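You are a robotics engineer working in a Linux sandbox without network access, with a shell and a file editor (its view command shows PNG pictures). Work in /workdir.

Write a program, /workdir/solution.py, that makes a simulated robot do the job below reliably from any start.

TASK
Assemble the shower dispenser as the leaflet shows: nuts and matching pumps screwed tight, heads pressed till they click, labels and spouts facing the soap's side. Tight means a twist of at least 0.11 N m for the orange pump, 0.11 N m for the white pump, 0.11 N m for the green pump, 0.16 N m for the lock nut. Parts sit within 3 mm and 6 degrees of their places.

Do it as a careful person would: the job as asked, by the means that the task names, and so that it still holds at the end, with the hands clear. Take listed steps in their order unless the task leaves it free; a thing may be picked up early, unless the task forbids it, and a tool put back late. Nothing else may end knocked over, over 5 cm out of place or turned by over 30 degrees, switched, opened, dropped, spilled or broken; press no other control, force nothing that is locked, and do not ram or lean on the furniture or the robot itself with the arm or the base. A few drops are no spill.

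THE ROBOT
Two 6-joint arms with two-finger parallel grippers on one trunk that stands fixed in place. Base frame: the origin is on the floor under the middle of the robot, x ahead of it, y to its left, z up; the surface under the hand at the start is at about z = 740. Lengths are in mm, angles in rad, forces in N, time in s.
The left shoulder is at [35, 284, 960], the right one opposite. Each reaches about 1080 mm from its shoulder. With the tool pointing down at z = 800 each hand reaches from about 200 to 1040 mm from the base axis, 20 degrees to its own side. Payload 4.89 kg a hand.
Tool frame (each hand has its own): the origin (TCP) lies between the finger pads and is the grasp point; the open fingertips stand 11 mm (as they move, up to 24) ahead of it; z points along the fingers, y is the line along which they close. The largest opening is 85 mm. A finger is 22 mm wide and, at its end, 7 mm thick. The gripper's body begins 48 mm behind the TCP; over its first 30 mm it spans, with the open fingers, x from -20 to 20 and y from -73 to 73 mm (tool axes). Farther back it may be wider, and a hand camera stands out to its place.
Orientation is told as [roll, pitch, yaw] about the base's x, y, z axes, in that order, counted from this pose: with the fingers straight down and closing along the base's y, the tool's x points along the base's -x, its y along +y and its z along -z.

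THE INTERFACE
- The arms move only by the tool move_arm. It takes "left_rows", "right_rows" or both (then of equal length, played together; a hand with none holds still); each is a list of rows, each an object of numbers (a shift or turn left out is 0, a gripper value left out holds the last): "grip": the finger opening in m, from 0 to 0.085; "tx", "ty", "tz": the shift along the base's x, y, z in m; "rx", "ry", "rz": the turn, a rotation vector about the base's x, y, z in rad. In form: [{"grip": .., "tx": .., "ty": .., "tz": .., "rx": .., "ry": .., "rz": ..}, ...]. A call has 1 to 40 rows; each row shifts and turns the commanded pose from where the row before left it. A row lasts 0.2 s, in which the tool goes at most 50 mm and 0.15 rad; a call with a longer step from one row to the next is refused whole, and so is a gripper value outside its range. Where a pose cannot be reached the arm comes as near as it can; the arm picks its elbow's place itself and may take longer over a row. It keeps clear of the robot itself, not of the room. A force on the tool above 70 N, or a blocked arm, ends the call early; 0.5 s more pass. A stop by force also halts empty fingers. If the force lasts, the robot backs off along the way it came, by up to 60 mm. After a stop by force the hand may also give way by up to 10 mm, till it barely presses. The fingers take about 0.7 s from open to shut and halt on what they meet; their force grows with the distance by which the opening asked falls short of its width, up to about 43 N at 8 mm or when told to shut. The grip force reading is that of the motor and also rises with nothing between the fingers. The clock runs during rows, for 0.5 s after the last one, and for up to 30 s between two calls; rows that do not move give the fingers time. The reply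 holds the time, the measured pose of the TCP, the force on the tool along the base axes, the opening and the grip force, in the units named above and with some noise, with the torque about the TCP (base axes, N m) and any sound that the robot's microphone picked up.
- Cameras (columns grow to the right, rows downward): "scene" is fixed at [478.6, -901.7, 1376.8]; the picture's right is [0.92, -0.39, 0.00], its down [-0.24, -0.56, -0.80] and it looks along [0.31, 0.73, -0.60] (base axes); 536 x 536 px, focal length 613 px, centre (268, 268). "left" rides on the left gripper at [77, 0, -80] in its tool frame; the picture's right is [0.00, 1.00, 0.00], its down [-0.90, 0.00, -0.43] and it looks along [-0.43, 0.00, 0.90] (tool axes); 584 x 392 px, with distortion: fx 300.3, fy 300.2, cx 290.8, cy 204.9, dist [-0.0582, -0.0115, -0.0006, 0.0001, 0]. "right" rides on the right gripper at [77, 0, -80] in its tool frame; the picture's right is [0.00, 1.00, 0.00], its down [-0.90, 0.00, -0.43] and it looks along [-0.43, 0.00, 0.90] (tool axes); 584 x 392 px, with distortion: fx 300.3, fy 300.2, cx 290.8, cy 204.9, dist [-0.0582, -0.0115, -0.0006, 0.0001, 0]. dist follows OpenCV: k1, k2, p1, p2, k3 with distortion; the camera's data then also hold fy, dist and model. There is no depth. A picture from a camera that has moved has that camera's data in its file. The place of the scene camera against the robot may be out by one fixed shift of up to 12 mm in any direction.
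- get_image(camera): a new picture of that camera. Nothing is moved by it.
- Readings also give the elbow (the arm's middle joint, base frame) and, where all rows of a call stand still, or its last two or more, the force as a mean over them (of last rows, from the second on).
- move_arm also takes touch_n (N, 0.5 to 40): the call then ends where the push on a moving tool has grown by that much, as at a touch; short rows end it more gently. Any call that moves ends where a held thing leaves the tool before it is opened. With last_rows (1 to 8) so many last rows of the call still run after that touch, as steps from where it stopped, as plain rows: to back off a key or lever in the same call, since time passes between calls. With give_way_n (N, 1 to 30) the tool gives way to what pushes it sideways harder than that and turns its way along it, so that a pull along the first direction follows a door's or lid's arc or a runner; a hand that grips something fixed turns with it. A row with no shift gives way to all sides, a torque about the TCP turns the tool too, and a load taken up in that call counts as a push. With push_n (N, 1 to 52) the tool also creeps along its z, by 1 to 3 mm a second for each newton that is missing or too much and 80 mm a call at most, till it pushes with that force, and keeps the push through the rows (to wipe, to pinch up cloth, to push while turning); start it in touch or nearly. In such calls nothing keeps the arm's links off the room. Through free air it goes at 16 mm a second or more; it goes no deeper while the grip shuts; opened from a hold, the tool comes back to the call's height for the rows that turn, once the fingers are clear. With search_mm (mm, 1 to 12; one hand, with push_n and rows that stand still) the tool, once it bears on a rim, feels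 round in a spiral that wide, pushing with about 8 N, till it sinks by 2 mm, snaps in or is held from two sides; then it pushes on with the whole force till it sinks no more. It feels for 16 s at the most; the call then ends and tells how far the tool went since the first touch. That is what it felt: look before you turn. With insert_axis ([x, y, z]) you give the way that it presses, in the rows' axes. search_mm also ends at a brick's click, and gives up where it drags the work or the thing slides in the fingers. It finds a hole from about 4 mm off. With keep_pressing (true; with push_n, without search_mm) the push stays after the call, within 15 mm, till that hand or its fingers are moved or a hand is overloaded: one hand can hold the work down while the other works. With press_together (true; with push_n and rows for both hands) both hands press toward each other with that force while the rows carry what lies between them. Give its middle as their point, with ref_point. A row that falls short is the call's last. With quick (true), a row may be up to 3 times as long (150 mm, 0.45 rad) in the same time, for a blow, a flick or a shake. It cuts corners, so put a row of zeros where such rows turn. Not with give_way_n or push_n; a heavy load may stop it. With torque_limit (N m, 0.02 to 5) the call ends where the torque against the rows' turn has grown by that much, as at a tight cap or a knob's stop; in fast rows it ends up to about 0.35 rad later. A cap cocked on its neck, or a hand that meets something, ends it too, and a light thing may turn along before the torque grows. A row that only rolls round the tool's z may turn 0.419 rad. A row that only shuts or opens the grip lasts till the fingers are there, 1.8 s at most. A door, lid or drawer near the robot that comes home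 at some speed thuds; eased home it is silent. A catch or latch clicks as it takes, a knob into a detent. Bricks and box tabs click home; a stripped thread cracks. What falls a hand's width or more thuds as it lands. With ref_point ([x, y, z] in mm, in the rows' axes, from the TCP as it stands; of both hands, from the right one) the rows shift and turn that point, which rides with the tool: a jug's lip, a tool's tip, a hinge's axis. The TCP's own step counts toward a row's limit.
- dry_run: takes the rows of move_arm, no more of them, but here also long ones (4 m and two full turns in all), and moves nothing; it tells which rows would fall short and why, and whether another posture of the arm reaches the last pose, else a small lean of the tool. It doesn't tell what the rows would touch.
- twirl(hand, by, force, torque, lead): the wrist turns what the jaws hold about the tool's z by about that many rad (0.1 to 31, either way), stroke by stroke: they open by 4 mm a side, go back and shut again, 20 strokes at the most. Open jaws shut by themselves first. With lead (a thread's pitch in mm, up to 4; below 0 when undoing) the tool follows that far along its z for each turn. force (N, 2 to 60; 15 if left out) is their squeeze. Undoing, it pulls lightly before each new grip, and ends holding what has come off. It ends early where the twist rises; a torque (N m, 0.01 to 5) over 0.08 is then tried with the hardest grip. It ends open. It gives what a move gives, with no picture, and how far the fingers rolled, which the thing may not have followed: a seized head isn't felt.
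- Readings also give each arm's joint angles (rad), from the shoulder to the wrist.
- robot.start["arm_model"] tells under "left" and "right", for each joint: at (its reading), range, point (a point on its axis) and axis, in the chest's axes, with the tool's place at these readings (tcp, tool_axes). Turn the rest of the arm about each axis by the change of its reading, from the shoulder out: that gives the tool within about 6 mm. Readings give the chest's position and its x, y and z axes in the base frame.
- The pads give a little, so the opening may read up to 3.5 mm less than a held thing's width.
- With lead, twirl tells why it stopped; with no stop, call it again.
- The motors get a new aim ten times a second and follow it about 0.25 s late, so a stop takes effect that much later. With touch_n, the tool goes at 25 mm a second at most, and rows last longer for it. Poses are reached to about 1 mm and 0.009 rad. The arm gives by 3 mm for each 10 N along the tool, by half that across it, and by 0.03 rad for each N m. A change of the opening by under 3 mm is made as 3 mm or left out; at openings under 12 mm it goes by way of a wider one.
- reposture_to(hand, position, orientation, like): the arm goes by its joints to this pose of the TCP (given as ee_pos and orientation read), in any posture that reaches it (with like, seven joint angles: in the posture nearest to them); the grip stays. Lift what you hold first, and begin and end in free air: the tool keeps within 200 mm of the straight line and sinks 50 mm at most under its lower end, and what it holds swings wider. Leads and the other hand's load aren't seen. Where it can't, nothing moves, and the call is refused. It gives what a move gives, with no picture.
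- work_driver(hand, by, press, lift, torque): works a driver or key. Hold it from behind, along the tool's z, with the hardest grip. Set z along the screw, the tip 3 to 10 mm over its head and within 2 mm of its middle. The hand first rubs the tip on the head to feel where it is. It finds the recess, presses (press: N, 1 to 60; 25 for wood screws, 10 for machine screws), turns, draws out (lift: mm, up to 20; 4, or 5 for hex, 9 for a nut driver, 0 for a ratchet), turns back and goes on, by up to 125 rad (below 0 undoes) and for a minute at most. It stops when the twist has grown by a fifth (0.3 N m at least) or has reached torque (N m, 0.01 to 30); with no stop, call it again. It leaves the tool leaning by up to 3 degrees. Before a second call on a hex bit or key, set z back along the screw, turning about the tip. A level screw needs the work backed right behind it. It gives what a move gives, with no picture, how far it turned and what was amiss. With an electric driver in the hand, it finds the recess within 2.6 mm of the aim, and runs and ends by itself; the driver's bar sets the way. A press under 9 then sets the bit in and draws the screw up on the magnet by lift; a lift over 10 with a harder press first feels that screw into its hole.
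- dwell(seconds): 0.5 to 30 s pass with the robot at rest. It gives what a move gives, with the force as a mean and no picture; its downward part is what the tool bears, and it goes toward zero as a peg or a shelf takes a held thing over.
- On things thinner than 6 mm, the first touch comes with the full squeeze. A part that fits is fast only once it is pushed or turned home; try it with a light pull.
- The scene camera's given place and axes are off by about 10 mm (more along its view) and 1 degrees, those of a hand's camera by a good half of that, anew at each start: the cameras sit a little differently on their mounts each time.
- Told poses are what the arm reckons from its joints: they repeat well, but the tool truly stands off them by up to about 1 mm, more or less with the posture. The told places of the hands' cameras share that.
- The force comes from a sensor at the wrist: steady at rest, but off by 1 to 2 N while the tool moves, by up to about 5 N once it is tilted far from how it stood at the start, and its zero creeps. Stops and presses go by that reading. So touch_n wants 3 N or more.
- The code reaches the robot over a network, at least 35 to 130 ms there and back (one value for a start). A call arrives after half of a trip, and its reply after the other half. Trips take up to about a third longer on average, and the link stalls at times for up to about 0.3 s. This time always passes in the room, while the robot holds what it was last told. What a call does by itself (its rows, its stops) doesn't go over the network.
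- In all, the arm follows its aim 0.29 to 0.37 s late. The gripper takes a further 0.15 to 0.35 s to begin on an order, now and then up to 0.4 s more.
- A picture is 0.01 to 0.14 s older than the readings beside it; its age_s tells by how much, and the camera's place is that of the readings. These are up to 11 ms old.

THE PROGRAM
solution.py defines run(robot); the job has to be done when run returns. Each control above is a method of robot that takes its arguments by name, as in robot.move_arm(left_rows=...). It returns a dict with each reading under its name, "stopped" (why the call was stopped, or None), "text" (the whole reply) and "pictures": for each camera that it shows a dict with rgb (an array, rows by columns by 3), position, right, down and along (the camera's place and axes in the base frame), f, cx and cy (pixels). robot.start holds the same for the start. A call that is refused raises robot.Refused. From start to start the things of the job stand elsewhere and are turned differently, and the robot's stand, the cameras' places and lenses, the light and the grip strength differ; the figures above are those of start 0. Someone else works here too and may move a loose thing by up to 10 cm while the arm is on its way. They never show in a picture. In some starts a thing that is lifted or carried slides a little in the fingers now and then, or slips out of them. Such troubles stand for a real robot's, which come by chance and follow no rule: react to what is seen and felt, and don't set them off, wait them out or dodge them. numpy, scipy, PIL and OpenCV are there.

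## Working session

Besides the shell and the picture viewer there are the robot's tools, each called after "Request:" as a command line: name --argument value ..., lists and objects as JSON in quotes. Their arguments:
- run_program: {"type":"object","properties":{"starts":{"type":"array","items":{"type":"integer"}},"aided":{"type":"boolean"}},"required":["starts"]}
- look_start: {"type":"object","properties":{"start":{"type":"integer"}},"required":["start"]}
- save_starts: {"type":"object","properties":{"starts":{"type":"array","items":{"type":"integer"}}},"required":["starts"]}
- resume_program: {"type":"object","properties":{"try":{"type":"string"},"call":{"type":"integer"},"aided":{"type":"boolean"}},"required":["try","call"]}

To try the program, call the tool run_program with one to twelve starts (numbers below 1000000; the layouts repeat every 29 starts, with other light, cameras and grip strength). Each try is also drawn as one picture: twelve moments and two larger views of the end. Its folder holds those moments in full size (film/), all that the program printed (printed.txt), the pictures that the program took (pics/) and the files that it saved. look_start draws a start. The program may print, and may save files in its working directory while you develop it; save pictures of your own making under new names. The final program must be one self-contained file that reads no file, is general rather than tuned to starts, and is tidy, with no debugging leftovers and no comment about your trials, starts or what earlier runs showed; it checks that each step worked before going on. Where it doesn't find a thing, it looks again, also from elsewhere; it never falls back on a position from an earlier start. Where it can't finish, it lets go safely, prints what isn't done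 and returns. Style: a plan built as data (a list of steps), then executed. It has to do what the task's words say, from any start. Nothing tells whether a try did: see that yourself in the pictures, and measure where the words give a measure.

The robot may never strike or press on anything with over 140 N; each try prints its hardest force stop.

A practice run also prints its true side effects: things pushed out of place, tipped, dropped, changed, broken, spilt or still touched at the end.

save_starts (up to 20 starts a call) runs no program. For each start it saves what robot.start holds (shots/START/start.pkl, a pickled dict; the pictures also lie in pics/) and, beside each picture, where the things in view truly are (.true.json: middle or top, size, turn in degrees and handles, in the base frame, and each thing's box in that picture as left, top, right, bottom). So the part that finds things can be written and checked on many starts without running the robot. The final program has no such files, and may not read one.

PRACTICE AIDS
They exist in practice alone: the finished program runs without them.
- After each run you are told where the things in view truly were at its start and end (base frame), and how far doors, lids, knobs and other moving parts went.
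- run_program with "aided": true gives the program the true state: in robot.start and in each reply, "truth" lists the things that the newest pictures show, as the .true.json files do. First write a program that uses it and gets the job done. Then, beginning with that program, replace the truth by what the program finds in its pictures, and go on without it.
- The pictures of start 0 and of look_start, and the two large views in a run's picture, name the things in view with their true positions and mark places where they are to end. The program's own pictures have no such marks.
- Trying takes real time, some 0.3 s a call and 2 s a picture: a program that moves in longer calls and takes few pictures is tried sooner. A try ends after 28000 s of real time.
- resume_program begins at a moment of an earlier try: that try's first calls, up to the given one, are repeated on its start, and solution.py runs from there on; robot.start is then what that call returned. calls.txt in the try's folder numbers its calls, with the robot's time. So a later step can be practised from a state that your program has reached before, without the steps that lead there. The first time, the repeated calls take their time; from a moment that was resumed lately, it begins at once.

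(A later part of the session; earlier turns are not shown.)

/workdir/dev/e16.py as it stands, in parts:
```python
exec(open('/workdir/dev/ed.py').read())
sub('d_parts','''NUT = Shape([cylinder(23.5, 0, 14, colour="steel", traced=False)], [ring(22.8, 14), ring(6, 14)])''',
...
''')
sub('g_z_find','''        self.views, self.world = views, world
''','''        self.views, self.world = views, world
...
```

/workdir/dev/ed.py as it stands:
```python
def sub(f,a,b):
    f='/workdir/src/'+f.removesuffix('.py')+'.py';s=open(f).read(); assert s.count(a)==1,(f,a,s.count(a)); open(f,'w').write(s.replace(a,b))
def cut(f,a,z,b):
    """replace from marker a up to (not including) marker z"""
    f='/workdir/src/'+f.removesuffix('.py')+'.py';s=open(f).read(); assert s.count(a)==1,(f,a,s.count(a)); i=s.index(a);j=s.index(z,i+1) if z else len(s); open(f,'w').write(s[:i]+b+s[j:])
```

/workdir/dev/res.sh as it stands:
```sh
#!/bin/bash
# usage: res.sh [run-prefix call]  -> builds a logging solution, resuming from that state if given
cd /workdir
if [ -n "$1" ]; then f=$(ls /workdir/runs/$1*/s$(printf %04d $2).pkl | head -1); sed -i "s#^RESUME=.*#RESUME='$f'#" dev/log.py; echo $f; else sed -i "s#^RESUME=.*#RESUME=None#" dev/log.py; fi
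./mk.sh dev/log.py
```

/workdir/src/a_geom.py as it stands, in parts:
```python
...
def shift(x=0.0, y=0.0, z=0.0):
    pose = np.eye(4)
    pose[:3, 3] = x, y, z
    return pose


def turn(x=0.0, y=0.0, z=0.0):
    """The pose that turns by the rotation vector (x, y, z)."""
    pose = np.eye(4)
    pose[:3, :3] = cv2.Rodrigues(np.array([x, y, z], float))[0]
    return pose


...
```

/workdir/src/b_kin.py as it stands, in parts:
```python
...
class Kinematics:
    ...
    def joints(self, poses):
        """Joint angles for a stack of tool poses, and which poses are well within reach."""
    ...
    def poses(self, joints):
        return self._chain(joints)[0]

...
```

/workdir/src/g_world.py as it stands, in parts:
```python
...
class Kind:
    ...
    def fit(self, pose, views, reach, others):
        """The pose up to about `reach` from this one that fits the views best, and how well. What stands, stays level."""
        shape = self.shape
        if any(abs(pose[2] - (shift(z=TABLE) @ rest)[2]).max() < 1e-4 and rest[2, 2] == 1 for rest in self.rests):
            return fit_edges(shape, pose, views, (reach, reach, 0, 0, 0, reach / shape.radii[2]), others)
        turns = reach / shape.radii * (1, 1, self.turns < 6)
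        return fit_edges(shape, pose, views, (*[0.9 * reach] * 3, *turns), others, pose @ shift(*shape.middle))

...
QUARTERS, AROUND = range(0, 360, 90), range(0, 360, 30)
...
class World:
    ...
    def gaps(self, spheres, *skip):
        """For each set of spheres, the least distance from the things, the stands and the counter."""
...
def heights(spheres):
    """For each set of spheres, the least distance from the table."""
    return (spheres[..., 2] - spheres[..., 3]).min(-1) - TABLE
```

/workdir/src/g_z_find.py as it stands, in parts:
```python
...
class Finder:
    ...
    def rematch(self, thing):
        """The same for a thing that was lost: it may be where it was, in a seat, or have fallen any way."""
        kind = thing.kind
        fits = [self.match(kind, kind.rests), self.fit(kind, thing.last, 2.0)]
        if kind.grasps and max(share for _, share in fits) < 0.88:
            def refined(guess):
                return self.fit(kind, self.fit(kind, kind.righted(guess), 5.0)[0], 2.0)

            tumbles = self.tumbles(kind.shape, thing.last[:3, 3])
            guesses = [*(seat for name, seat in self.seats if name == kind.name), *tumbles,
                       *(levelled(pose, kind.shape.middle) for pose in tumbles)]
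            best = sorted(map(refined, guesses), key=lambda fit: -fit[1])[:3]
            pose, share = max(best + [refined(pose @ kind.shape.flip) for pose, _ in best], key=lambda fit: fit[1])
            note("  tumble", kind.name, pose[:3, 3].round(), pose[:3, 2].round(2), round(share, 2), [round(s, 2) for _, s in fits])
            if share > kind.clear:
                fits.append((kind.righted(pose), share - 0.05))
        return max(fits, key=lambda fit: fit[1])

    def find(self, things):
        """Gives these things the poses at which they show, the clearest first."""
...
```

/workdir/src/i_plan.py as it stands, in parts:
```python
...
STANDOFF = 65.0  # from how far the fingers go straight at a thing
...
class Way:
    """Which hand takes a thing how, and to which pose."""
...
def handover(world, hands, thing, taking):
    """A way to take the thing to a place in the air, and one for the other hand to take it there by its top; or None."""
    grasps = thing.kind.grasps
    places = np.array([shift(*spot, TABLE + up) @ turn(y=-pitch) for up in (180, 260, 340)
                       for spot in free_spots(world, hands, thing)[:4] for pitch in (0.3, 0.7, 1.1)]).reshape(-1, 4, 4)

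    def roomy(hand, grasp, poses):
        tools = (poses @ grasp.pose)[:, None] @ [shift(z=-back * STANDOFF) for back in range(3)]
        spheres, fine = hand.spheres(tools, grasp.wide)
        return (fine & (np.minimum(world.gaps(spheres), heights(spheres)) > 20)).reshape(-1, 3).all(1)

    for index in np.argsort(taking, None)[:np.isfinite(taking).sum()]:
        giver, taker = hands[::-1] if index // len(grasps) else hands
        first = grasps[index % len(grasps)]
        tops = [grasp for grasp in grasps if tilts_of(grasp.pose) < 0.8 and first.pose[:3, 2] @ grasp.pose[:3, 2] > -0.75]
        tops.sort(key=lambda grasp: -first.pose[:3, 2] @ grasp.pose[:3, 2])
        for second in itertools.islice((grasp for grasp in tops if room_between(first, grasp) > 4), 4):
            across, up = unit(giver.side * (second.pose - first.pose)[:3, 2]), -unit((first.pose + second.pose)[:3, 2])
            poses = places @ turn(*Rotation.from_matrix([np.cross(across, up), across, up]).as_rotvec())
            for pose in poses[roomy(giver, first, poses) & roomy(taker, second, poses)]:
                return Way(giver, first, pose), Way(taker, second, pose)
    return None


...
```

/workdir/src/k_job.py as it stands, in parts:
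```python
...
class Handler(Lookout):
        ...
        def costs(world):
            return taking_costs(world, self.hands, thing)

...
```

```bash
cd /workdir; sed -n 1,290p src/k_job.py
```

```text
# ---------------------------------------------------------------- moving and looking

def note(*words):
    pass


# Poses from which a hand looks over its half of the table: x, y outward from that half's middle, z, yaw, pitch.
TOUR = ((700, 200, 1040, 0, 0), (820, 180, 1040, 0, -0.15), (720, 0, 1040, 0.8, 0), (620, 0, 1000, 0, -0.35),
        (740, 0, 1060, 0, 0.3), (700, -200, 1040, 0, 0), (800, -200, 1040, -0.3, -0.15), (720, 0, 1040, -0.8, 0),
        (780, 0, 1010, -1.7, 0), (880, -200, 1040, -2.45, 0), (900, -20, 1040, -2.45, 0), (900, 170, 1040, -2.45, 0))
HALVES = {"left": 150.0, "right": -360.0}
LABELLED = 0.65  # the evidence above which a side bears the label


class Lookout:
    """Moves the hands about and keeps track of where things are."""

    def __init__(self, robot):
        link = Link(robot)
        self.hands = [Hand(link, name) for name in HANDS]
        self.world = World([Thing(KINDS[name]) for name in INVENTORY])
        self.tours = 0

    def park(self, hand):
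        goal = tool_pose(430, hand.side * 560, 1120)
        if distance(hand.pose, goal) > 20:
            path = route(self.world, hand, goal)
            if not path:
                raise Failed("the hand has no way back")
            hand.move(path)

    def visit(self, hand, goals, opening=None, room=8.0):
        """Goes to the first of these poses to which there is a clear path. Tells if there was one."""
        for goal in goals:
            path = route(self.world, hand, goal, opening or 0.0, room)
            if path:
                for other in self.hands:
                    if other is not hand and not other.load:
                        self.park(other)
                hand.move(path, opening)
                return True
        return False

    def travel(self, hand, goal, opening=None):
        if not self.visit(hand, [goal], opening, room=-1.0):
            raise Failed("there is no clear path")

    def look_down(self, hand, point, near, opening=None):
        """A view from straight above the point, the hand turned as in the pose `near`; none if it can't get there."""
        if hand.load and hand.load.thing.kind.labelled and tilts_of(near) > 0.3:
            return []  # an open bottle stays upright
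        heading = np.arctan2(near[1, 1], near[0, 1]) - np.pi / 2
        over = tool_pose(*point, heading) @ shift(x=-CAMERA[0])
        goals = [hand.arm.within_reach(shift(z=up) @ over) for up in (80, 120, 160, 200)]
        return [hand.look()] if self.visit(hand, goals, opening) else []

    def look_at(self, hands, point, outward):
        """A view of a point on a face that looks this way; none if none of these hands gets there."""
        poses = vantages(self.world, point, outward)
        return next(([hand.look()] for hand in hands if self.visit(hand, poses)), [])

    def tour(self):
        """Views of the whole table, each time from other places. The first tour calibrates the cameras."""
        views, swing = [], np.sin(2.0 * self.tours)
        for hand in self.hands[::-1]:
            own = []
            for x, y, z, yaw, pitch in TOUR:
                pose = tool_pose(x, HALVES[hand.name] + hand.side * y + 60 * swing, z, hand.side * yaw + 0.3 * swing, pitch)
                if self.visit(hand, [hand.arm.within_reach(shift(z=up) @ pose) for up in (0, 50)], OPEN):
                    own.append(hand.look())
            if not own:
                continue
            if not self.tours:
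                hand.mount = calibrate(own)
                for view in own:
                    view.remount(hand.mount)
            wood = table_colour(own)
            for view in own:
                view.wood = wood
            views += own
        self.tours += 1
        return views

    def survey(self):
        """Looks over the table, and finds what is lost or no longer where it was."""
        world, views = self.world, self.tour()
        for thing in [thing for thing in world.placed() if thing.seat is None and thing.kind.name in INVENTORY]:
            others = world.bodies(thing)
            pose, share = thing.kind.fit(thing.pose, nearest(views, thing.kind.shape, thing.pose, others), 2.0, others)
            note("verify", thing.kind.name, (pose - thing.pose)[:3, 3].round(1), round(share, 2))
            if share > thing.kind.clear - 0.1:
                world.place(thing, pose)
            else:
                world.lose(thing)
        lost = [thing for thing in world.things if thing.pose is None and thing.seat is None]
        self.find(lost, views)
        if any(thing.pose is None for thing in lost):
            views += self.tour()
            self.find(lost, views)
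        for thing in lost:
            note("found", thing.kind.name, thing.pose is not None and (thing.pose[:3, 3].round(1), round(np.degrees(yaw_of(thing.pose)))))
            if thing.kind.labelled and thing.pose is not None:
                self.find_label(thing, views)

    def find(self, lost, views):
        world = self.world
        finder = Finder(views, world)
        finder.find([thing for thing in lost if thing is world.rack])
        if world.rack.pose is None:
            return
        if not world.table:
            finder.find(world.named("bar"))
            world.wall, world.side = finder.bounds()
            world.things += [Thing(KINDS["bar rest"], shift(*bar.pose[:2, 3], TABLE) @ turn(z=yaw_of(bar.pose)))
                             for bar in world.named("bar") if bar.pose is not None]
        finder.seats = [(step.part, world.rack.pose @ step.seat) for step in PLAN if not world.at(step.part, step.seat)]
        finder.find(lost)
        world.table = world.table or [thing.pose[:2, 3] for thing in world.placed()]

    def find_label(self, bottle, views):
        """Turns the bottle's frame so that its label is toward -y."""
        bodies = self.world.bodies(bottle)
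        evidence = label_evidence(bottle, views, bodies)
        for side in np.flatnonzero(np.isnan(evidence)):
            if np.isnan(evidence).sum() > 1 and not (evidence > LABELLED).any():
                face = bottle.pose @ turn(z=side * np.pi / 2)
                views = views + self.look_at(self.hands[::-1], carry(face, (0, -25, 50)), -face[:3, 1])
                evidence = label_evidence(bottle, views, bodies)
        note("label", bottle.kind.name, evidence.round(2))
        bottle.pose = bottle.pose @ turn(z=np.nan_to_num(evidence, nan=LABELLED).argmax() * np.pi / 2)

    def measure(self, thing, views, reach=4.0):
        """Fits the thing to these close views. It must be there in the newest one that would show it."""
        kind, others = thing.kind, self.world.bodies(thing)
        views = [view for view in views if in_sight(view, trace(view, kind.shape, thing.pose)[0], others).sum() > 30]
        if views:
            pose = kind.fit(thing.pose, views, reach, others)[0]
            share = kind.fit(pose, views[-1:], 0.5, others)[1]
            note("measure", kind.name, len(views), (pose - thing.pose)[:3, 3].round(2), rotation_between(thing.pose, pose).round(3), round(share, 2))
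            if share < kind.clear - 0.25:
                raise Failed(f"the {kind.name} is not where it was")
            self.world.place(thing, pose)


# ---------------------------------------------------------------- taking things and setting them down

class Handler(Lookout):
    """Takes things from the table and puts them back."""

    pull = 0  # how far the rack is about to be drawn toward the robot

    def close_in(self, thing, hand, grasp):
        """Measures the thing from near and shuts the fingers on it. Returns the tool's pose that was meant."""
        views = self.look_down(hand, thing.top, thing.pose @ grasp.pose, grasp.wide)
        self.travel(hand, thing.pose @ grasp.pose @ shift(z=-STANDOFF), grasp.wide)
        self.measure(thing if thing.seat is None else self.world.rack, views + [hand.look()])
        return self.shut_on(thing, hand, grasp, thing.pose @ grasp.pose)

    def shut_on(self, thing, hand, grasp, goal):
        hand.move(line(hand.aim, goal @ shift(z=-STANDOFF / 2)))
        if hand.feel(goal, 8) and distance(hand.pose, goal) > 2.5:
            hand.snags.append(hand.pose)
            raise Failed(f"the fingers met something on their way round the {thing.kind.name}")
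        hand.grip(grasp.width - 10)
        note("gripped", thing.kind.name, hand.opening, hand.force, (inverse(goal) @ hand.pose)[:3, 3].round(2))
        if hand.opening < grasp.width - 5:
            self.world.lose(thing)
        if abs(hand.opening - grasp.width + 1) > 4:
            raise Failed(f"the fingers missed the {thing.kind.name}")
        return goal

    def take(self, thing, way):
        hand, grasp = way.hand, way.grasp
        note("take", thing.kind.name, hand.name, "tilts", tilts_of(thing.pose @ grasp.pose).round(2), tilts_of(way.goal @ grasp.pose).round(2), "width", grasp.width, "to", way.goal[:3, 3].round())
        off = inverse(self.close_in(thing, hand, grasp)) @ hand.pose
        hold = inverse(grasp.pose @ shift(x=off[0, 3], z=off[2, 3]) @ turn(y=off[0, 2]))
        hand.load = Load(thing, grasp, hold, hand.look())
        rise = RISE if thing.seat is None else thing.kind.entry
        self.world.lose(thing)
        hand.move([hand.arm.within_reach(pose) for pose in line(hand.aim, shift(z=rise) @ hand.aim, 8)], rest=0)

    def withdraw(self, hand, opening):
        """Opens the fingers and draws them straight back."""
        hand.load = None
        hand.grip(opening)
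        hand.move([hand.arm.within_reach(pose) for pose in line(hand.aim, hand.aim @ shift(z=-STANDOFF), 15)])

    def set_down(self, hand, pose):
        load = hand.load
        self.travel(hand, hand.arm.within_reach(shift(z=RISE) @ pose @ inverse(load.hold)))
        hand.look()
        hand.move(line(hand.aim, shift(z=RISE - 5) @ pose @ inverse(load.hold)))
        sag = max((pose @ inverse(load.hold) - pose @ inverse(load.first_hold))[2, 3], 0)
        hand.feel(shift(z=-3 - sag) @ pose @ inverse(load.hold), 4, 3)
        load.thing.pose = pose
        self.withdraw(hand, load.grasp.loose)

    def clear(self, things, depth=0):
        """Sets these things aside."""
        if things is None or depth > 2:
            raise Failed("there is no room for the hand")
        for thing in things:
            self.set_aside(thing, self.free(thing, depth + 1))

    def free(self, thing, depth=0):
        """The costs of taking the thing, once what hinders that has been set aside."""
        def costs(world):
            return taking_costs(world, self.hands, thing)

        self.clear(hinderers(self.world, thing, thing.middle, costs), depth)
        return costs(self.world)

    def way_aside(self, thing, taking, onward=None):
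        return stopover(self.world.changed(more=self.foreseen(self.pull)), self.hands, thing, taking, onward)

    def set_aside(self, thing, taking, onward=None):
        """Sets the thing on a free spot. What one hand can't stand up is turned over by both."""
        way = thing.pose[2, 2] > -0.5 and self.way_aside(thing, taking, onward)
        if way:
            self.take(thing, way)
            self.set_down(way.hand, way.goal)
        else:
            self.turn_over(thing, taking)

    def turn_over(self, thing, taking):
        ways = handover(self.world, self.hands, thing, taking)
        if ways is None:
            raise Failed(f"there is no way to set the {thing.kind.name} down")
        giving, way = ways
        giver, taker = giving.hand, way.hand
        self.take(thing, giving)
        self.travel(giver, giving.goal @ giving.grasp.pose)
        giver.look()
        goal = giver.pose @ giver.load.hold @ way.grasp.pose
        self.travel(taker, goal @ shift(z=-2 * STANDOFF), way.grasp.wide)
        self.shut_on(thing, taker, way.grasp, goal)
        thing.last = goal
        self.withdraw(giver, giving.grasp.loose)
        self.withdraw(giver, giving.grasp.loose)
        taker.load = Load(thing, way.grasp, inverse(way.grasp.pose), taker.look())
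        self.put_back(taker)

    def put_back(self, hand):
        """Sets what the hand holds down where it lay, or, if that has been tried, on a free spot."""
        load = hand.load
        pose, load.origin = load.origin, None
        if pose is None:
            held = [[other is hand and grasp is load.grasp for grasp in load.thing.kind.grasps] for other in self.hands]
            way = self.way_aside(load.thing, np.where(held, 0, np.inf))
            if way is None:
                raise Failed(f"there is no place to set the {load.thing.kind.name} down")
            pose = way.goal
        self.set_down(hand, pose)

    def foreseen(self, pull):
        """The rack along its way if it is drawn this far, and then the plan's parts as they will stand."""
        rack = self.world.rack
        way = line(rack.pose, shift(x=-pull) @ rack.pose)
        return ([Thing(rack.kind, pose, shift()) for pose in way]
                + [Thing(KINDS[step.part], way[-1] @ step.seat, step.seat) for step in PLAN if step.action != "draw"])

    def fetch(self, name, seat):
        """Takes a part of this name so that it can be seated, by way of a stopover if need be."""
        world, hands = self.world, self.hands
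        for _ in range(4):
            askew = world.at(name, seat)
            parts = [askew] if askew else [thing for thing in world.loose() if thing.kind.name == name]
            if not parts or world.rack.pose is None:
                raise Failed(f"no {name} or no rack is in sight")
            goal = world.rack.pose @ seat

            def seating(world):
                return seating_costs(world, hands, parts[0], goal)

            self.clear(hinderers(world, parts[0], goal[:3, 3], seating))
            onward = seating(world.changed(without=parts))
            takings = {thing: taking_costs(world, hands, thing) for thing in parts}
            thing = min(parts, key=lambda part: ((takings[part] + onward).min(), takings[part].min()))
            taking = self.free(thing)
            way = cheapest(hands, thing, taking + seating_costs(world, hands, thing, goal), alike(thing.kind, goal))
            if way:
                self.take(thing, way)
                return way
            self.set_aside(thing, taking, onward.min(0))
        raise Failed(f"the {name} can't be taken to its seat")

    def empty_hands(self):
        """Puts back what the hands hold, and draws them out from between the things."""
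```

```bash
cd /workdir; sed -n 290,530p src/k_job.py; cat dev/log.py; cat dev/x37.py; cat dev/x38.py
```

```text
        """Puts back what the hands hold, and draws them out from between the things."""
        meeting = distance(*(hand.pose for hand in self.hands)) < 2 * STANDOFF
        for hand in sorted(self.hands, key=lambda hand: bool(hand.load)):
            if hand.load:
                self.put_back(hand)
            elif meeting or hand.pose[2, 3] < TABLE + TALLEST + FAR:
                self.withdraw(hand, hand.opening + 8)


# ---------------------------------------------------------------- the plan

@dataclass(eq=False)
class Step:
    action: str  # a method of Job
    part: str
    seat: np.ndarray  # the part's pose in the rack's frame when the step is done
    lead: float = 0.0  # of its thread
    torque: float = 0.0
    play: float = 4.0  # how far to the side the part may show; all but the soap are guided by their seats

    def __str__(self):
        return f"{self.action} the {self.part} at x = {self.seat[0, 3]:.0f} mm of the rack"


POCKETS = tuple(zip(COLOURS, (-PITCH, 0.0, PITCH)))
PLAN = (*(Step("lay", colour + " bottle", shift(x, 0, FLOOR)) for colour, x in POCKETS),
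        Step("lay", "bar", shift(0, 0, FLOOR + SHOULDER)),
        Step("draw", "white bottle", shift(0, 0, FLOOR)),
        *(Step("screw", "nut", shift(x, 0, NUT_SEAT), lead=1.0, torque=0.22) for x in (-POST, POST)),
        *(Step("screw", colour + " pump", shift(x, 0, PUMP_SEAT), lead=3.6, torque=0.16) for colour, x in POCKETS),
        *(Step("press", "head", shift(x, 0, HEAD_SEAT)) for _, x in POCKETS),
        Step("lay", "dish", shift(0, TRAY, FLOOR)),
        Step("lay", "soap", shift(0, TRAY, SOAP_SEAT), play=2.0))
ATTEMPTS = 8
HEIGHT_PLAY = 3.6  # how far above or below its seat a part may show
MOST_PULL = 98  # how far the rack may be drawn toward the robot
PUSHES = (15, 25, 35, 45, 52)  # the forces that are tried on a head
SLACK = 5  # how far the hand goes before the rack follows


class Job(Handler):
    """Carries out the plan's steps."""

    def make_room(self):
        """Sets aside what lies in the rack's way, and what the growing dispenser would hem in."""
        world, hands = self.world, self.hands
        if world.rack.pose is None:
            raise Failed("the rack is not in sight")
        foreseen = self.foreseen(self.pull)
        for thing in world.loose():
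            last = max(number for number, part in enumerate(foreseen) if part.kind is thing.kind)
            bare = world.changed(without=world.loose(), more=[thing])
            swept = self.pull and World(foreseen).gaps(carry_spheres(thing.pose, thing.kind.shape.spheres))[0] < 6
            hemmed = not possible(taking_costs(bare.changed(more=foreseen[:last]), hands, thing))
            if swept or hemmed and possible(taking_costs(bare, hands, thing)):
                self.set_aside(thing, self.free(thing))

    def buildable(self, pull):
        """Whether a hand gets to every open seat if the rack is drawn this far."""
        world = self.world
        built = world.changed(without=[thing for thing in world.things if thing.kind.grasps or thing is world.rack])
        for part in self.foreseen(pull):
            if part.kind.grasps and not world.at(part.kind.name, part.seat):
                if not possible(seating_costs(built, self.hands, part, part.pose)):
                    return False
            built.things.append(part)
        return True

    def draw(self, step):
        """If some seats are out of reach, draws the rack toward the robot by a part that stands in it."""
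        world = self.world
        self.pull = next((pull for pull in range(0, MOST_PULL, 7) if self.buildable(pull - 7)), 0)
        note("pull", self.pull)
        if self.pull:
            self.make_room()
            thing = world.at(step.part, step.seat)
            way = cheapest(self.hands, thing, grasp_costs(world, self.hands, thing, [thing.pose], 0, 0.3, 0.6), [thing.pose])
            if way is None:
                raise Failed("the rack can't be drawn nearer")
            start = self.close_in(thing, way.hand, way.grasp)
            way.hand.move(line(start, shift(x=-self.pull - SLACK) @ start, 4))
            world.place(world.rack, shift(x=-self.pull) @ world.rack.pose)
            self.pull = 0
            self.withdraw(way.hand, way.grasp.loose)
            self.measure(world.rack, [way.hand.look()])
            self.make_room()

    def bring(self, step):
        """Holds the step's part over its seat; one that slid on the way is taken anew. Returns way and views."""
        kind = KINDS[step.part]
        for regrips in range(3, -1, -1):
            way = self.fetch(step.part, step.seat)
            hand, load = way.hand, way.hand.load
            views = self.look_down(hand, way.goal[:3, 3] + UP * 10, way.goal @ inverse(load.hold))
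            if not (load.slid and regrips):
                self.travel(hand, hand.arm.within_reach(shift(z=kind.perch + kind.entry) @ way.goal @ inverse(load.hold)))
                views.append(hand.look())
            if not (load.slid and regrips):
                return way, views
            self.put_back(hand)

    def insert(self, step):
        """Sets the step's part on its seat, or on its thread or stem. Returns the way; the fingers still hold it."""
        world, kind = self.world, KINDS[step.part]
        way, views = self.bring(step)
        hand, load, known = way.hand, way.hand.load, world.rack.pose
        seat = shift(*step.seat[:3, 3]) @ turn(z=yaw_of(inverse(known) @ way.goal))
        self.measure(world.rack, views, 2.0)
        if distance(world.rack.pose, known) > 1.7:  # the load hides too much, and the fit has caught on other edges
            world.place(world.rack, known)
        home = world.rack.pose @ seat
        if kind.mate:
            home, share = fit_edges(kind.mate, home, views, (1, 1, 0, 0, 0, 0))
            note("mate", (home - world.rack.pose @ seat)[:3, 3].round(2), round(share, 2))
        goal, before = home @ inverse(load.hold), np.inf
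        above = shift(z=kind.perch + kind.entry) @ goal
        hand.move(line(hand.aim, above, 10))
        while True:
            hand.feel(shift(z=goal[2, 3] - 3 - hand.aim[2, 3]) @ hand.aim, 4, 3)
            note("lowered", (hand.pose - goal)[:3, 3].round(2))
            height = hand.pose[2, 3] - goal[2, 3]
            if height < kind.perch + max(kind.drop + 2, 3):
                world.mount(load.thing, shift(z=np.clip(height, 0, kind.perch)) @ inverse(world.rack.pose) @ home)
                hand.load = None
                return way
            if height > before - 2:
                hand.move(line(hand.aim, shift(z=above[2, 3] - hand.aim[2, 3]) @ hand.aim, 10))
                raise Failed(f"the {step.part} does not go in")
            before = height
            hand.search(8, 3)

    def hold_upright(self, step):
        """Gets the step's part onto its thread or stem, and the fingers round it from straight above."""
        world = self.world
        if not world.at(step.part, step.seat):
            way = self.insert(step)
            if tilts_of(way.hand.pose) < 0.03:
                return way
            self.withdraw(way.hand, way.grasp.loose)
        thing = world.at(step.part, step.seat)
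        way = upright_way(world, self.hands, thing)
        if way is None:
            raise Failed(f"the {step.part} can't be gripped from above")
        world.mount(thing, inverse(world.rack.pose) @ way.goal)
        self.close_in(thing, way.hand, way.grasp)
        way.hand.feel(shift(z=-9) @ way.hand.aim, 4, 2)
        return way

    def inspect(self, step, way):
        """Lets go of the step's part and checks, also from the front, that it sits on its seat."""
        world, hand, kind = self.world, way.hand, KINDS[step.part]
        thing, rack = world.at(step.part, step.seat), world.rack
        self.withdraw(hand, way.grasp.loose)
        front = carry(rack.pose @ step.seat, (0, kind.shape.low[1] - 3, kind.shape.high[2]))
        views = [hand.look()] + self.look_at([hand], front, -rack.pose[:3, 1])
        self.measure(rack, views, 2.0)
        spread = (1.5, 1.5, 2.5, kind.rock, kind.rock, max(0.05, 2 * kind.swivel) * (kind.turns < 3))
        home, others = shift(z=step.seat[2, 3] - thing.seat[2, 3]) @ thing.pose, world.bodies(thing)
        pose, share = max((fit_edges(kind.shape, shift(z=up) @ home, views, spread, others) for up in {0, kind.perch}),
                          key=lambda fit: fit[1])
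        tipped = np.hypot(*pose[2, :2])
        if abs(pose - home)[2, 3] < HEIGHT_PLAY:
            pose = fit_edges(kind.shape, home, views, np.multiply(spread, (1, 1, 0, 0, 0, 1)), others)[0]
        world.mount(thing, inverse(rack.pose) @ shift(*pose[:3, 3]) @ turn(z=yaw_of(pose)))
        note("inspect", step.part, len(views), (thing.seat - step.seat)[:3, 3].round(2), rotation_between(home, pose).round(3), round(share, 2), "tipped", round(tipped, 3))
        if share < kind.clear - 0.3:
            world.lose(thing)
            raise Failed(f"the {step.part} is not on its seat")
        if kind.labelled and label_evidence(thing, views, others)[0] < LABELLED / 2:
            self.find_label(thing, views)
            world.mount(thing, inverse(rack.pose) @ thing.pose)
        x, y, z = (thing.seat - step.seat)[:3, 3]
        askew = wrap(kind.turns * yaw_of(thing.seat)) / kind.turns if kind.turns < 3 else 0
        if np.hypot(x, y) > step.play or abs(z) > 1 or abs(askew) > 0.085 or tipped > 0.06:
            raise Failed(f"the {step.part} does not sit right")

    def lay(self, step):
        self.inspect(step, self.insert(step))

    def screw(self, step):
        way = self.hold_upright(step)
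        hand, home = way.hand, (self.world.rack.pose @ step.seat @ way.grasp.pose)[2, 3]
        for _ in range(6):
            left = (hand.pose[2, 3] - home) / step.lead * 2 * np.pi
            stopped = hand.twirl(float(np.clip(left + 2, 6, 31)), step.torque, step.lead * bool(left > -2))
            note("twirled", round(hand.pose[2, 3] - home, 2))
            if stopped:
                break
        self.inspect(step, way)
        if "torque" not in str(stopped):
            raise Failed(f"the {step.part} is not screwed tight")

    def press(self, step):
        """Turns the spout to the front and presses the head home: in the fingers, and then level under their tips."""
        way = self.hold_upright(step)
        hand, askew = way.hand, yaw_of(self.world.at(step.part, step.seat).seat)
        if abs(askew) > 0.03:
            hand.roll(askew, 0.05)
        above = shift(z=20) @ hand.pose
        clicked = hand.click(PUSHES)
        self.withdraw(hand, way.grasp.loose)
        hand.grip(0)
        hand.move(line(hand.aim, above, 10))
        hand.feel(shift(z=-20) @ above, 4, 2)
        hand.click(PUSHES[:3] if clicked else PUSHES)
        self.inspect(step, way)

    def attempt(self, action, *arguments):
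        """Does this, and after a mishap looks round and does it again."""
        for number in range(ATTEMPTS):
            try:
                if number:
                    self.empty_hands()
                    self.survey()
                return action(*arguments)
            except Failed as failure:
                print(f"Mishap: {failure}")
        raise Failed("too many mishaps")

    def leave(self):
        """Lets go of everything and takes the hands out of the way."""
        for action in (self.empty_hands, *(partial(self.park, hand) for hand in self.hands)):
            try:
                action()
            except Failed as failure:
                print(f"Mishap: {failure}")


def run(robot):
    job, steps = Job(robot), list(PLAN)
    try:
        job.survey()
        job.attempt(job.make_room)
        while steps:
            job.attempt(getattr(job, steps[0].action), steps[0])
            steps.pop(0)
    except Exception as failure:
        print(f"Giving up ({failure}). Not done: {'; '.join(map(str, steps))}")
    job.leave()

import pickle,time,os
np.set_printoptions(suppress=True,linewidth=200,precision=2,legacy='1.25')
RESUME=None
_S={'n':0}
def note(*w): print(f"[{_S['n']} {_S['job'].hands[0].link.readings['time_s']:.0f}s]",*w,flush=True)
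_call=Link.call
def call(self,control,**a):
    _S['n']+=1
    r=_call(self,control,**a)
    if control not in('move_arm','get_image') or r.get('heard') or (r.get('stopped') and 'touch_n' not in a):
        h=a.get('hand') or [k for k in a if k.endswith('_rows')][0][:-5]
        note(control,{k:v for k,v in a.items() if not k.endswith('_rows')},'->',r[h+'_ee_pos'],r[h+'_orientation'],r[h+'_gripper_width'],{k:r[k] for k in ('heard','fingers rolled','strokes','stopped') if r.get(k)})
    if control=='get_image': self.pic=r['pictures'][a['camera']]
    return r
Link.call=call
_look=Hand.look
def look(self):
    v=_look(self);p=dict(self.link.pic);p['rgb']=cv2.imencode('.png',p['rgb'])[1]
    th=[(t.kind.name,t.pose) for t in _S['job'].world.placed()]+([(self.load.thing.kind.name,self.pose@self.load.hold)] if self.load else [])
    pickle.dump(dict(pic=p,tool=self.pose,opening=self.opening,mount=self.mount,hand=self.name,things=th),open(f"v{_S['n']:04d}.pkl",'wb'))
    return v
Hand.look=look
_init=Lookout.__init__
def init(self,robot):
    global PLAN_FROM
    _S['job']=self
    if RESUME:
        st=pickle.load(open(RESUME,'rb'));robot.start.setdefault('arm_model',st['model']);_S['n']=st['n']
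    _init(self,robot)
    if RESUME:
        self.world=World([Thing(KINDS[n],p,s) for n,p,s in st['things']],st['table'],st['wall'],st['side']);self.tours=st['tours'];_S['skip']=st['done']
        for h,m in zip(self.hands,st['mounts']): h.mount=m
        real=self.survey
        def once(): self.survey=real
        self.survey=once
Lookout.__init__=init
_attempt=Job.attempt
def attempt(self,action,*a):
    _S['done']=_S.get('done',0)+1
    if _S['done']<=_S.get('skip',0): return
    W=self.world
    pickle.dump(dict(things=[(t.kind.name,t.pose,t.seat) for t in W.things],mounts=[h.mount for h in self.hands],wall=W.wall,side=W.side,table=W.table,tours=self.tours,n=_S['n'],done=_S['done']-1,model=self.hands[0].link.readings['arm_model']),open(f"s{_S['n']:04d}.pkl",'wb'))
    note('=====',action.__name__,*a)
    return _attempt(self,action,*a)
Job.attempt=attempt
_run=run
def run(robot):
    import contextlib,sys
    class T:
        def write(s,x):
            f.write(x);f.flush()
            if x.startswith(('Mishap','Giving','Not ','Done')): out.write(f"[{_S['n']}] {x}\n")
        def flush(s): pass
    out=sys.stdout;f=open('log.txt','w');t0=time.time()
    with contextlib.redirect_stdout(T()): _run(robot)
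    print(f"calls {_S['n']}, real {time.time()-t0:.0f}s, cpu {time.process_time():.0f}s")
exec(open('/workdir/dev/dry.py').read().split("for r in sys.argv[1:]:")[0])
_ho=handover
def handover(*a):
    t0=time.time();w=_ho(*a)
    if w:
        A,B=w;LOG.append(f"[HO {time.time()-t0:.1f}s at {A.goal[:3,3].round()} {A.hand.name} tilts {np.degrees([tilts_of(a[2].pose@A.grasp.pose),tilts_of(B.grasp.pose)]).round()} room {room_between(A.grasp,B.grasp):.1f} j {A.hand.arm.joints(A.goal@A.grasp.pose)[0][0,3:]} {B.hand.arm.joints(B.goal@B.grasp.pose)[0][0,3:]}]")
    else: LOG.append(f'[NO HO {time.time()-t0:.1f}s]')
    return w
if __name__=='__main__':
  for name,n in (('036_start227',9534),('036_start227',9644),('036_start233',9432),('036_start234',9176),('036_start234',9275)):
    t0=time.time();job=state(name,n);LOG.clear()
    try:
        for step in PLAN:
            if step.action!='draw' and not job.world.at(step.part,step.seat): getattr(job,step.action)(step)
    except Failed as f: LOG.append(f'FAILED {f}')
    print(name,n,f'{time.time()-t0:.0f}s',' '.join(LOG),flush=True)
exec(open('/workdir/dev/x36.py').read().replace("__name__=='__main__'","False"))
name,n0,lose=CASES[1];J,V=after(name,n0,lose);W=J.world
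for t in W.things:
    if t.pose is not None and t.pose[2,3]<737: W.lose(t)
F=Finder(V,W);k=KINDS['head']
for yaw in range(-180,180,15):
    g=shift(745,-94.4,TABLE+1)@turn(z=np.radians(yaw))@overturned(HEAD)
    p,s=F.fit(k,F.fit(k,g,5.0)[0],2.0);print(yaw,round(np.degrees(yaw_of(p))),p[:3,3].round(1),p[:3,2],round(s,2))
```

```bash
cd /workdir; cat src/b_kin.py; cat dev/dry.py; cat dev/x36.py; cat dev/ed.py; sed -n 1,63p src/d_parts.py
```

```text
# ---------------------------------------------------------------- the arms' kinematics

class Kinematics:
    """One arm with its elbow up. Its joints: heading, shoulder, elbow, pitch, swing, roll."""

    def __init__(self, model, chest):
        points = np.array(model["point"]) + chest
        lateral = unit(model["axis"][1])
        self.base = points[0]
        self.offset = (points[5] - points[0]) @ lateral
        self.upper_offset = (points[1] - points[0]) @ lateral
        self.fore_offset = (points[3] - points[0]) @ lateral
        self.upper = np.linalg.norm(np.cross(points[3] - points[1], lateral))
        self.fore = np.linalg.norm(np.cross(points[4] - points[3], lateral))
        wrist = np.array(model["axis"][5])
        self.link = abs((points[6] - points[5]) @ wrist)
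        self.hand = np.linalg.norm(np.cross(np.array(model["tcp"]) + chest - points[5], wrist))
        self.roll_limit = model["range"][6][1] - 0.08

    def joints(self, poses):
        """Joint angles for a stack of tool poses, and which poses are well within reach."""
        poses = np.asarray(poses).reshape(-1, 4, 4)
        along = poses[:, :3, 2]
        wrist = poses[:, :3, 3] - self.hand * along - self.base
        radius = np.sqrt(np.maximum(wrist[:, 0] ** 2 + wrist[:, 1] ** 2 - self.offset ** 2, 1.0))
        heading = np.arctan2(wrist[:, 1], wrist[:, 0]) - np.arctan2(self.offset, radius)
        forward, lateral = self._plane(heading)
        link = unit(np.cross(along, lateral))
        pitch = np.arctan2(link[:, 2], (link * forward).sum(1))
        swing = np.arcsin(np.clip((along * lateral).sum(1), -1, 1))
        out, up = radius - self.link * np.cos(pitch), wrist[:, 2] - self.link * np.sin(pitch)
        cosine = (out ** 2 + up ** 2 - self.upper ** 2 - self.fore ** 2) / (2 * self.upper * self.fore)
        elbow = np.arccos(np.clip(cosine, -1, 1))
        shoulder = np.arctan2(out, up) - np.arctan2(self.fore * np.sin(elbow),
                                                    self.upper + self.fore * np.cos(elbow))
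        roll = np.arctan2((poses[:, :3, 1] * link).sum(1), -(poses[:, :3, 0] * link).sum(1))
        fine = ((elbow > 0.22) & (elbow < 2.65) & (abs(swing) < 1.15) & (abs(roll) < self.roll_limit)
                & (pitch > -1.0) & (pitch < 1.5))
        return np.stack([heading, shoulder, elbow, pitch, swing, roll], 1), fine

    def poses(self, joints):
        return self._chain(joints)[0]

    def within_reach(self, pose):
        """The pose, rolled back and shifted toward the arm's base, or from it, as far as it takes."""
        roll = self.joints(pose)[0][0, 5]
        pose = pose @ turn(z=np.clip(roll, 0.02 - self.roll_limit, self.roll_limit - 0.02) - roll)
        inward = unit((self.base - pose[:3, 3]) * (1, 1, 0))
        tries = [shift(*inward * step) @ pose for step in sorted(range(-100, 200, 4), key=abs)]
        return tries[self.joints(tries)[1].argmax()]

    def sweep(self, start, end):
        """Poses from start (left out) to end, a row apart, along which all joints turn evenly."""
        ends = self.joints([start, end])[0]
        path = self.poses(np.linspace(*ends, 41))
        moves = np.linalg.norm(np.diff(path[:, :3, 3], axis=0), axis=1)
        turns = [np.linalg.norm(rotation_between(a, b)) for a, b in zip(path, path[1:])]
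        count = int(np.ceil(40 * max(moves.max() / 40, max(turns) / 0.135)))
        return list(self.poses(np.linspace(*ends, max(count, 1) + 1))[1:-1]) + [end]

    def bulk(self, joints):
        """Spheres that cover the arm from shoulder to flange: centres per posture, and radii."""
        _, ends = self._chain(joints)
        centres, radii = [], []
        for start, end, radius, count in ends:
            for share in np.linspace(0, 1, count):
                centres.append(start + (end - start) * share)
                radii.append(radius)
        return np.stack(centres, 1), np.array(radii)

    @staticmethod
    def _plane(heading):
        cos, sin, zero = np.cos(heading), np.sin(heading), np.zeros_like(heading)
        return np.stack([cos, sin, zero], 1), np.stack([-sin, cos, zero], 1)

    def _chain(self, joints):
        heading, shoulder, elbow, pitch, swing, roll = np.asarray(joints).reshape(-1, 6).T
        forward, lateral = self._plane(heading)

        def sloped(angle):
            return forward * np.sin(angle)[:, None] + UP * np.cos(angle)[:, None]

        knee = self.base + self.upper * sloped(shoulder)
        tip = knee + self.fore * sloped(shoulder + elbow)
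        link = sloped(np.pi / 2 - pitch)
        wrist = tip + self.offset * lateral + self.link * link
        along = np.cross(lateral, link) * np.cos(swing)[:, None] + lateral * np.sin(swing)[:, None]
        side = np.cross(link, along)
        poses = np.tile(np.eye(4), (len(heading), 1, 1))
        poses[:, :3, 1] = side * np.cos(roll)[:, None] + link * np.sin(roll)[:, None]
        poses[:, :3, 2] = along
        poses[:, :3, 0] = np.cross(poses[:, :3, 1], along)
        poses[:, :3, 3] = wrist + self.hand * along
        inward = np.sign(self.offset) * lateral
        upper, fore, outer = (lateral * o for o in (self.upper_offset, self.fore_offset, self.offset))
        return poses, [(self.base + upper, knee + upper, 62, 7), (knee + fore, tip + fore, 48, 8),
                       (tip + fore - 25 * inward, tip + outer, 46, 4),
                       (tip + outer - 25 * link, wrist, 46, 4), (wrist - 25 * along, wrist + 100 * along, 45, 5)]
exec(open('/workdir/dev/offline.py').read())
LOG=[]
def note(*w):
    if os.environ.get('V'): print(*w)
    if w[0]=='take': LOG.append(f"{w[1].replace('orange','o').replace('white','w').replace('green','g').replace(' bottle','B').replace(' pump','P')}:{w[2][0]}")
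    if w[0]=='pull' and w[1]: LOG.append(f'PULL{w[1]}')
def setpose(h,P):
    h.link.readings[h.name+'_ee_pos']=P[:3,3].copy();h.link.readings[h.name+'_orientation']=Rotation.from_matrix(P[:3,:3]@DOWN[:3,:3].T).as_euler('xyz')
def rows(self,rows,**o):
    for r in rows:
        assert np.linalg.norm([r.get(k,0) for k in('tx','ty','tz')])<0.05 and np.linalg.norm([r.get(k,0) for k in('rx','ry','rz')])<0.15,r
        if 'grip' in r: self.link.readings[self.name+'_gripper_width']=r['grip']*1000+(10 if len(rows)==1 and sys._getframe(2).f_code.co_name=='shut_on' else 0)
    if not self.arm.joints(self.aim)[1][0]: LOG.append('UNREACH')
    setpose(self,self.aim);return {'stopped':None,'heard':'snap'}
Hand.rows=rows
Hand.look=lambda s:None
Load.seen=lambda s,v,g:(g,1.0)
Lookout.measure=lambda *a:None
fit_edges=lambda s,p,*a:(p,1.0)
label_evidence=lambda *a:np.ones(4)
def twirl(self,*a):
    P=[self.aim@turn(z=t) for t in np.arange(0,6.28,0.2)];th=[t for t in job.world.placed() if t.seat is not None or t is job.world.rack]
    g=job.world.gaps(self.spheres(P,self.opening+8)[0],*th).min()
    if g<10: LOG.append(f'TWIRL{g:.0f}')
    return "torque"
Hand.twirl=twirl
_la=Lookout.look_at
def la(s,*a):
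    r=_la(s,*a)
    if not r: LOG.append('NOVIEW')
    return r
Lookout.look_at=la
for r in sys.argv[1:]:
    t0=time.time();run_=R(r);n=int(run_.split('start')[-1])%29;job=Job(Rb(n));job.world=saved_world(run_);job.world.side=job.world.rack.pose[1,3]-533;LOG.clear()
    try:
        job.make_room();LOG.append('|')
        for step in PLAN: getattr(job,step.action)(step)
        for h in job.hands: job.park(h)
    except Failed as f:
        LOG.append(f'FAILED {f}')
        if os.environ.get('V'): raise
    print(n,f'{time.time()-t0:.0f}s',' '.join(LOG),flush=True)
exec(open('/workdir/dev/offline.py').read())
def note(*w):
    if os.environ.get('V') or w[0] in('found','  tumble'): print('   ',*w)
def after(name,n0,lose):
    """world at the last saved state before call n0, with the things near `lose` lost; and the following tour"""
    run=R(name);ns=sorted(int(f[-8:-4]) for f in glob.glob(run+'/v*.pkl'))
    V=[v for v in (lv(run,n) for n in [n for n in ns if n>n0][:30]) if v.opening>80][:24]
    sn=max(s for s in (int(f[-8:-4]) for f in glob.glob(run+'/s*.pkl')) if s<=n0)
    J=state(name,sn);W=J.world;known=list(V[0].d['things'])
    for t in sorted(W.things,key=lambda t:min([distance(p,t.pose) for k,p in known if k==t.kind.name and t.pose is not None],default=999)):
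        m=[i for i,(k,p) in enumerate(known) if k==t.kind.name]
        if m: t.pose=known.pop(min(m,key=lambda i:distance(known[i][1],t.pose)))[1]
        else: t.pose=t.seat=None;t.last=shift(*lose)
    for h in HANDS:
        own=[v for v in V if v.d['hand']==h];w=table_colour(own)
        for v in own: v.wood=w
    return J,V
CASES=[('036_start227',534,(673,-68,900)),('036_start227',644,(677,-70,880)),('036_start233',432,(884,-2,980)),('036_start234',176,(721,-154,880)),('036_start234',275,(683,30,750)),('036_start227',138,(735,-197,850)),('036_start228',423,(653,-151,850))]
if __name__=='__main__':
  for i in map(int,sys.argv[1:]):
    name,n0,lose=CASES[i];t0=time.time();J,V=after(name,n0,lose);W=J.world
    for t in W.things:
        if t.pose is not None and t.pose[2,3]<737: W.lose(t);t.last=shift(*lose)
    lost=[t for t in W.things if t.pose is None];J.tour=lambda:list(V);J.look_at=lambda *a:[]
    before={t:t.pose for t in W.things};J.survey()
    for t in W.things:
        if t.pose is None or before[t] is None or distance(t.pose,before[t])>4: print(name,n0,t.kind.name,f'{time.time()-t0:.0f}s',*(('mid',t.middle.round(1),'axis',t.pose[:3,2]) if t.pose is not None else ['LOST']),flush=True)
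    pickle.dump(dict(things=[(t.kind.name,t.pose,t.seat) for t in W.things],table=W.table,wall=W.wall,side=W.side,model=Rb(int(name[-3:])%29).start['arm_model']),open(R(name)+f'/s{9000+n0}.pkl','wb'))
def sub(f,a,b):
    f='/workdir/src/'+f.removesuffix('.py')+'.py';s=open(f).read(); assert s.count(a)==1,(f,a,s.count(a)); open(f,'w').write(s.replace(a,b))
def cut(f,a,z,b):
    """replace from marker a up to (not including) marker z"""
    f='/workdir/src/'+f.removesuffix('.py')+'.py';s=open(f).read(); assert s.count(a)==1,(f,a,s.count(a)); i=s.index(a);j=s.index(z,i+1) if z else len(s); open(f,'w').write(s[:i]+b+s[j:])


# The rack's frame: x along the pockets, the tray toward -y, the origin on the table under the middle pocket.
PITCH, POST, FLOOR, TRAY = 72.0, 126.0, 6.0, -66.0
SHOULDER, BOTTLE_TOP, STUD_TOP, BAR_THICKNESS = 100.0, 126.0, 125.3, 5.0
NUT_SEAT, PUMP_SEAT, HEAD_SEAT, SOAP_SEAT = 111.0, 126.5, 143.7, 10.3
COLLAR = 14.2  # the radius of a pump's collar


def rack_shape():
    solids = [Solid(280, 66, 0, 5.5, y=2.4, colour="steel", traced=False),
              Solid(99.7, 69, 0, 5.5, y=-65.1, colour="steel", traced=False),
              Solid(280, 1.8, 5.5, 65.6, y=34.7, traced=False)]
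    rim = [(140, 33.8), (140, -30.6), (49.8, -30.6), (49.8, -99.6), (0, -99.6)]
    lip = [(12, 28.1), (38.5, 28.1), (38.5, -28.1), (12, -28.1), (12, -31.1), (41.5, -31.1), (41.5, 31.1), (12, 31.1)]
    curves = [outline(280, 1.8, 0, 65.6, y=34.7), outline(200.4, 56.4, 0, 21.1)]
    for side in (-1, 1):
        solids += [cylinder(11.5, 5.5, 106.5, x=side * POST), cylinder(5.8, 106.5, STUD_TOP, x=side * POST),
                   Solid(200.4, 3, 5.5, 21.1, y=side * 26.7, traced=False),
                   Solid(3, 62.2, 5.5, 12.1, x=side * 40, y=TRAY, traced=False)]
        curves += [np.array([(side * 140, 33.8, 65.6)] + [(side * x, y, 5.5) for x, y in rim]),
                   np.array([(side * x, TRAY + y, 12.1) for x, y in lip + lip[:1]]),
                   outline(15.6, 50.4, 0, 21.1, side * PITCH / 2)]
    for x in (-PITCH, 0, PITCH):
        curves.append(outline(50.4, 50.4, 0, 21.1, x))
        solids += [Solid(3, 50.4, 5.5, 21.1, x=x + side * 26.7, traced=False) for side in (-1, 1)]
    return Shape(solids, curves)


def bottle_shape(colour):
    """The label is on the face toward -y."""
    return Shape([Solid(47.2, 47.2, 0, SHOULDER, corner=4.5, edge=3, colour=colour + " black"),
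                  cylinder(22, SHOULDER, BOTTLE_TOP)], [ring(16.5, BOTTLE_TOP), ring(22, BOTTLE_TOP)])


def pump_shape(colour):
    """The origin is the middle of the collar, the stem points along z."""
    return Shape([cylinder(2 * COLLAR, -8.9, 8.9, edge=1, colour=colour), cylinder(13.6, 8.9, 17, colour=colour),
                  cylinder(7.5, 17, 25.7, edge=1.5, colour=colour), cylinder(10, -25, -8.9, colour="white"),
                  cylinder(5, -71, -25, colour="white")])


RACK = rack_shape()
BAR = Shape([Solid(279.5, 39.6, 0, BAR_THICKNESS, corner=8, colour="black")],
            [ring(25.3, BAR_THICKNESS, x) for x in (-PITCH, 0, PITCH)]
            + [ring(7.8, BAR_THICKNESS, x) for x in (-POST, POST)])
BAR_REST = Shape([Solid(85, 14, 0, 12)] + [Solid(11, 60, 0, 12, x=x) for x in (-37, 37)])
NUT = Shape([cylinder(23.5, 4, 14, colour="steel", traced=False), cylinder(14, 0, 4, traced=False)],
            [ring(22.8, 14), ring(6, 14), ring(22.4, 4), ring(6, 0)])
HEAD = Shape([cylinder(23.8, 11, 20.8, edge=1.5, colour="black"), cylinder(16.5, 0, 11, colour="black"),
              Solid(6.8, 21.6, 13.2, 20, corner=1, edge=1, y=-18.8, colour="black")])  # the spout points to -y
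DISH = Shape([Solid(74.2, 53.6, 3, 16, corner=8, colour="teal"), Solid(70, 50, 0, 3, corner=6, traced=False)],
             [outline(69, 48.5, 5.5, 16)])
SOAP = Shape([Solid(60.8, 39.2, 0, 21.5, corner=5.8, edge=4, colour="pink")])
HOLDER = Shape([Solid(189.5, 46.5, 69, 74, corner=6), Solid(189.5, 69.5, 0, 6.5, corner=2, blends=True)]
               + [Solid(7.5, 46.5, 6.5, 69, x=x) for x in (-90, 90)]
               + [cylinder(16, 72, 73.5, x=x, colour="creased", traced=False) for x in (-60, 0, 60)],
               [ring(14, 74, x) for x in (-60, 0, 60)])

# What nuts, pumps and heads go onto, each in the frame of the part when it is home.
STUD = Shape([cylinder(5.8, 0.5, 14.3)], [ring(5.8, 14.3)])
NECK = Shape([cylinder(22, -15, 5.5)], [ring(16.5, 5.5), ring(22, 5.5)])
STEM = Shape([cylinder(2 * COLLAR, -26.1, -8.3, edge=1), cylinder(13.6, -8.3, -0.2), cylinder(7.5, -0.2, 8.5, edge=1.5)])
```

```bash
cd /workdir; export OMP_NUM_THREADS=1 OPENBLAS_NUM_THREADS=1; cat > dev/e17.py <<'E'
exec(open('/workdir/dev/ed.py').read())
cut('i_plan','    def roomy(hand, grasp, poses):','    for index in np.argsort(taking','''    def swings(hand, grasp, poses):
        """How far the wrist swings at most to come at the thing in each pose; infinite where it has no room."""
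        tools = (poses @ grasp.pose)[:, None] @ [shift(z=-back * STANDOFF) for back in range(3)]
        spheres, fine = hand.spheres(tools, grasp.wide)
        fine &= np.minimum(world.gaps(spheres), heights(spheres)) > 20
        return np.where(fine, abs(hand.arm.joints(tools)[0][:, 4]), np.inf).reshape(-1, 3).max(1)

''')
sub('i_plan','''            for pose in poses[roomy(giver, first, poses) & roomy(taker, second, poses)]:
                return Way(giver, first, pose), Way(taker, second, pose)
''','''            costs = np.maximum(swings(giver, first, poses), swings(taker, second, poses))
            if (costs < 1.1).any():
                return Way(giver, first, poses[costs.argmin()]), Way(taker, second, poses[costs.argmin()])
''')
sub('g_z_find','''        return max(fits, key=lambda fit: fit[1])

    def find(self''','''        pose, share = max(fits, key=lambda fit: fit[1])
        if kind.grasps and kind.turns == 1 and 0 < share < 0.88:  # a spout that lies over something is easily missed
            fits += [self.fit(kind, pose @ turn(z=np.radians(yaw)), 2.0) for yaw in AROUND]
        return max(fits, key=lambda fit: fit[1])

    def find(self''')
E
python dev/e17.py; dev/res.sh; (python dev/x36.py 0 1 2 > /tmp/a.txt 2>&1 &) ; python dev/x37.py; sleep 45; cat /tmp/a.txt
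```

```text
036_start227 9534 6s head:l head:l head:r [HO 0.2s at [692. -83. 920.] left tilts [31. 45.] room 4.5 j [ 0.61 -0.91 -2.72] [0.22 1.03 0.96]] head:l head:r dish:l soap:l
036_start227 9644 7s [HO 0.4s at [672. -43. 920.] left tilts [33. 30.] room 9.1 j [ 0.56 -1.    0.97] [0.28 1.07 1.24]] head:l head:r [HO 0.2s at [692. -83. 920.] left tilts [31. 45.] room 4.5 j [ 0.61 -0.91 -2.72] [0.22 1.03 0.96]] head:l head:r dish:l soap:l
036_start233 9432 6s [HO 0.4s at [709. -16. 920.] left tilts [31. 45.] room 4.2 j [ 0.48 -0.96 -1.04] [0.39 0.99 2.18]] head:l head:r dish:l soap:r soap:l
036_start234 9176 23s nut:r [HO 2.9s at [723.  30. 920.] right tilts [27. 45.] room 4.2 j [ 0.51  0.95 -2.07] [ 0.35 -1.   -2.14]] nut:r nut:r oP:r wP:r gP:r gP:r head:l head:l head:r head:l head:r dish:l soap:l soap:l
036_start234 9275 22s [HO 2.3s at [723.  30. 920.] right tilts [29. 45.] room 4.2 j [0.51 0.95 1.07] [ 0.35 -1.   -2.14]] nut:r nut:r oP:r wP:r gP:r gP:r head:l head:l head:r head:l head:r dish:l soap:l soap:l
      tumble head [762.  53. 770.] [ 0.02  0.11 -0.99] 0.73 [np.float64(0.84), np.float64(0.27)]
    found head (array([738.9, -39.4, 763.2]), -26)
036_start227 534 head 23s mid [743.3 -30.1 754.2] axis [ 0.06  0.14 -0.99]
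      tumble head [758.   7. 743.] [0.21 0.37 0.9 ] 0.79 [np.float64(0.77), np.float64(0.21)]
    found head (array([739.2, -38.8, 762.9]), -25)
    found head (array([743.4, -93.8, 763.4]), -105)
036_start227 644 head 26s mid [743.5 -29.8 753.6] axis [ 0.05  0.1  -0.99]
036_start227 644 head 26s mid [754.1 -96.4 755.4] axis [ 0.24 -0.02 -0.97]
    found head (array([927.7, 221.1, 762.2]), 154)
036_start233 432 head 6s mid [924.  213.  751.8] axis [ 0.01 -0.   -1.  ]
```

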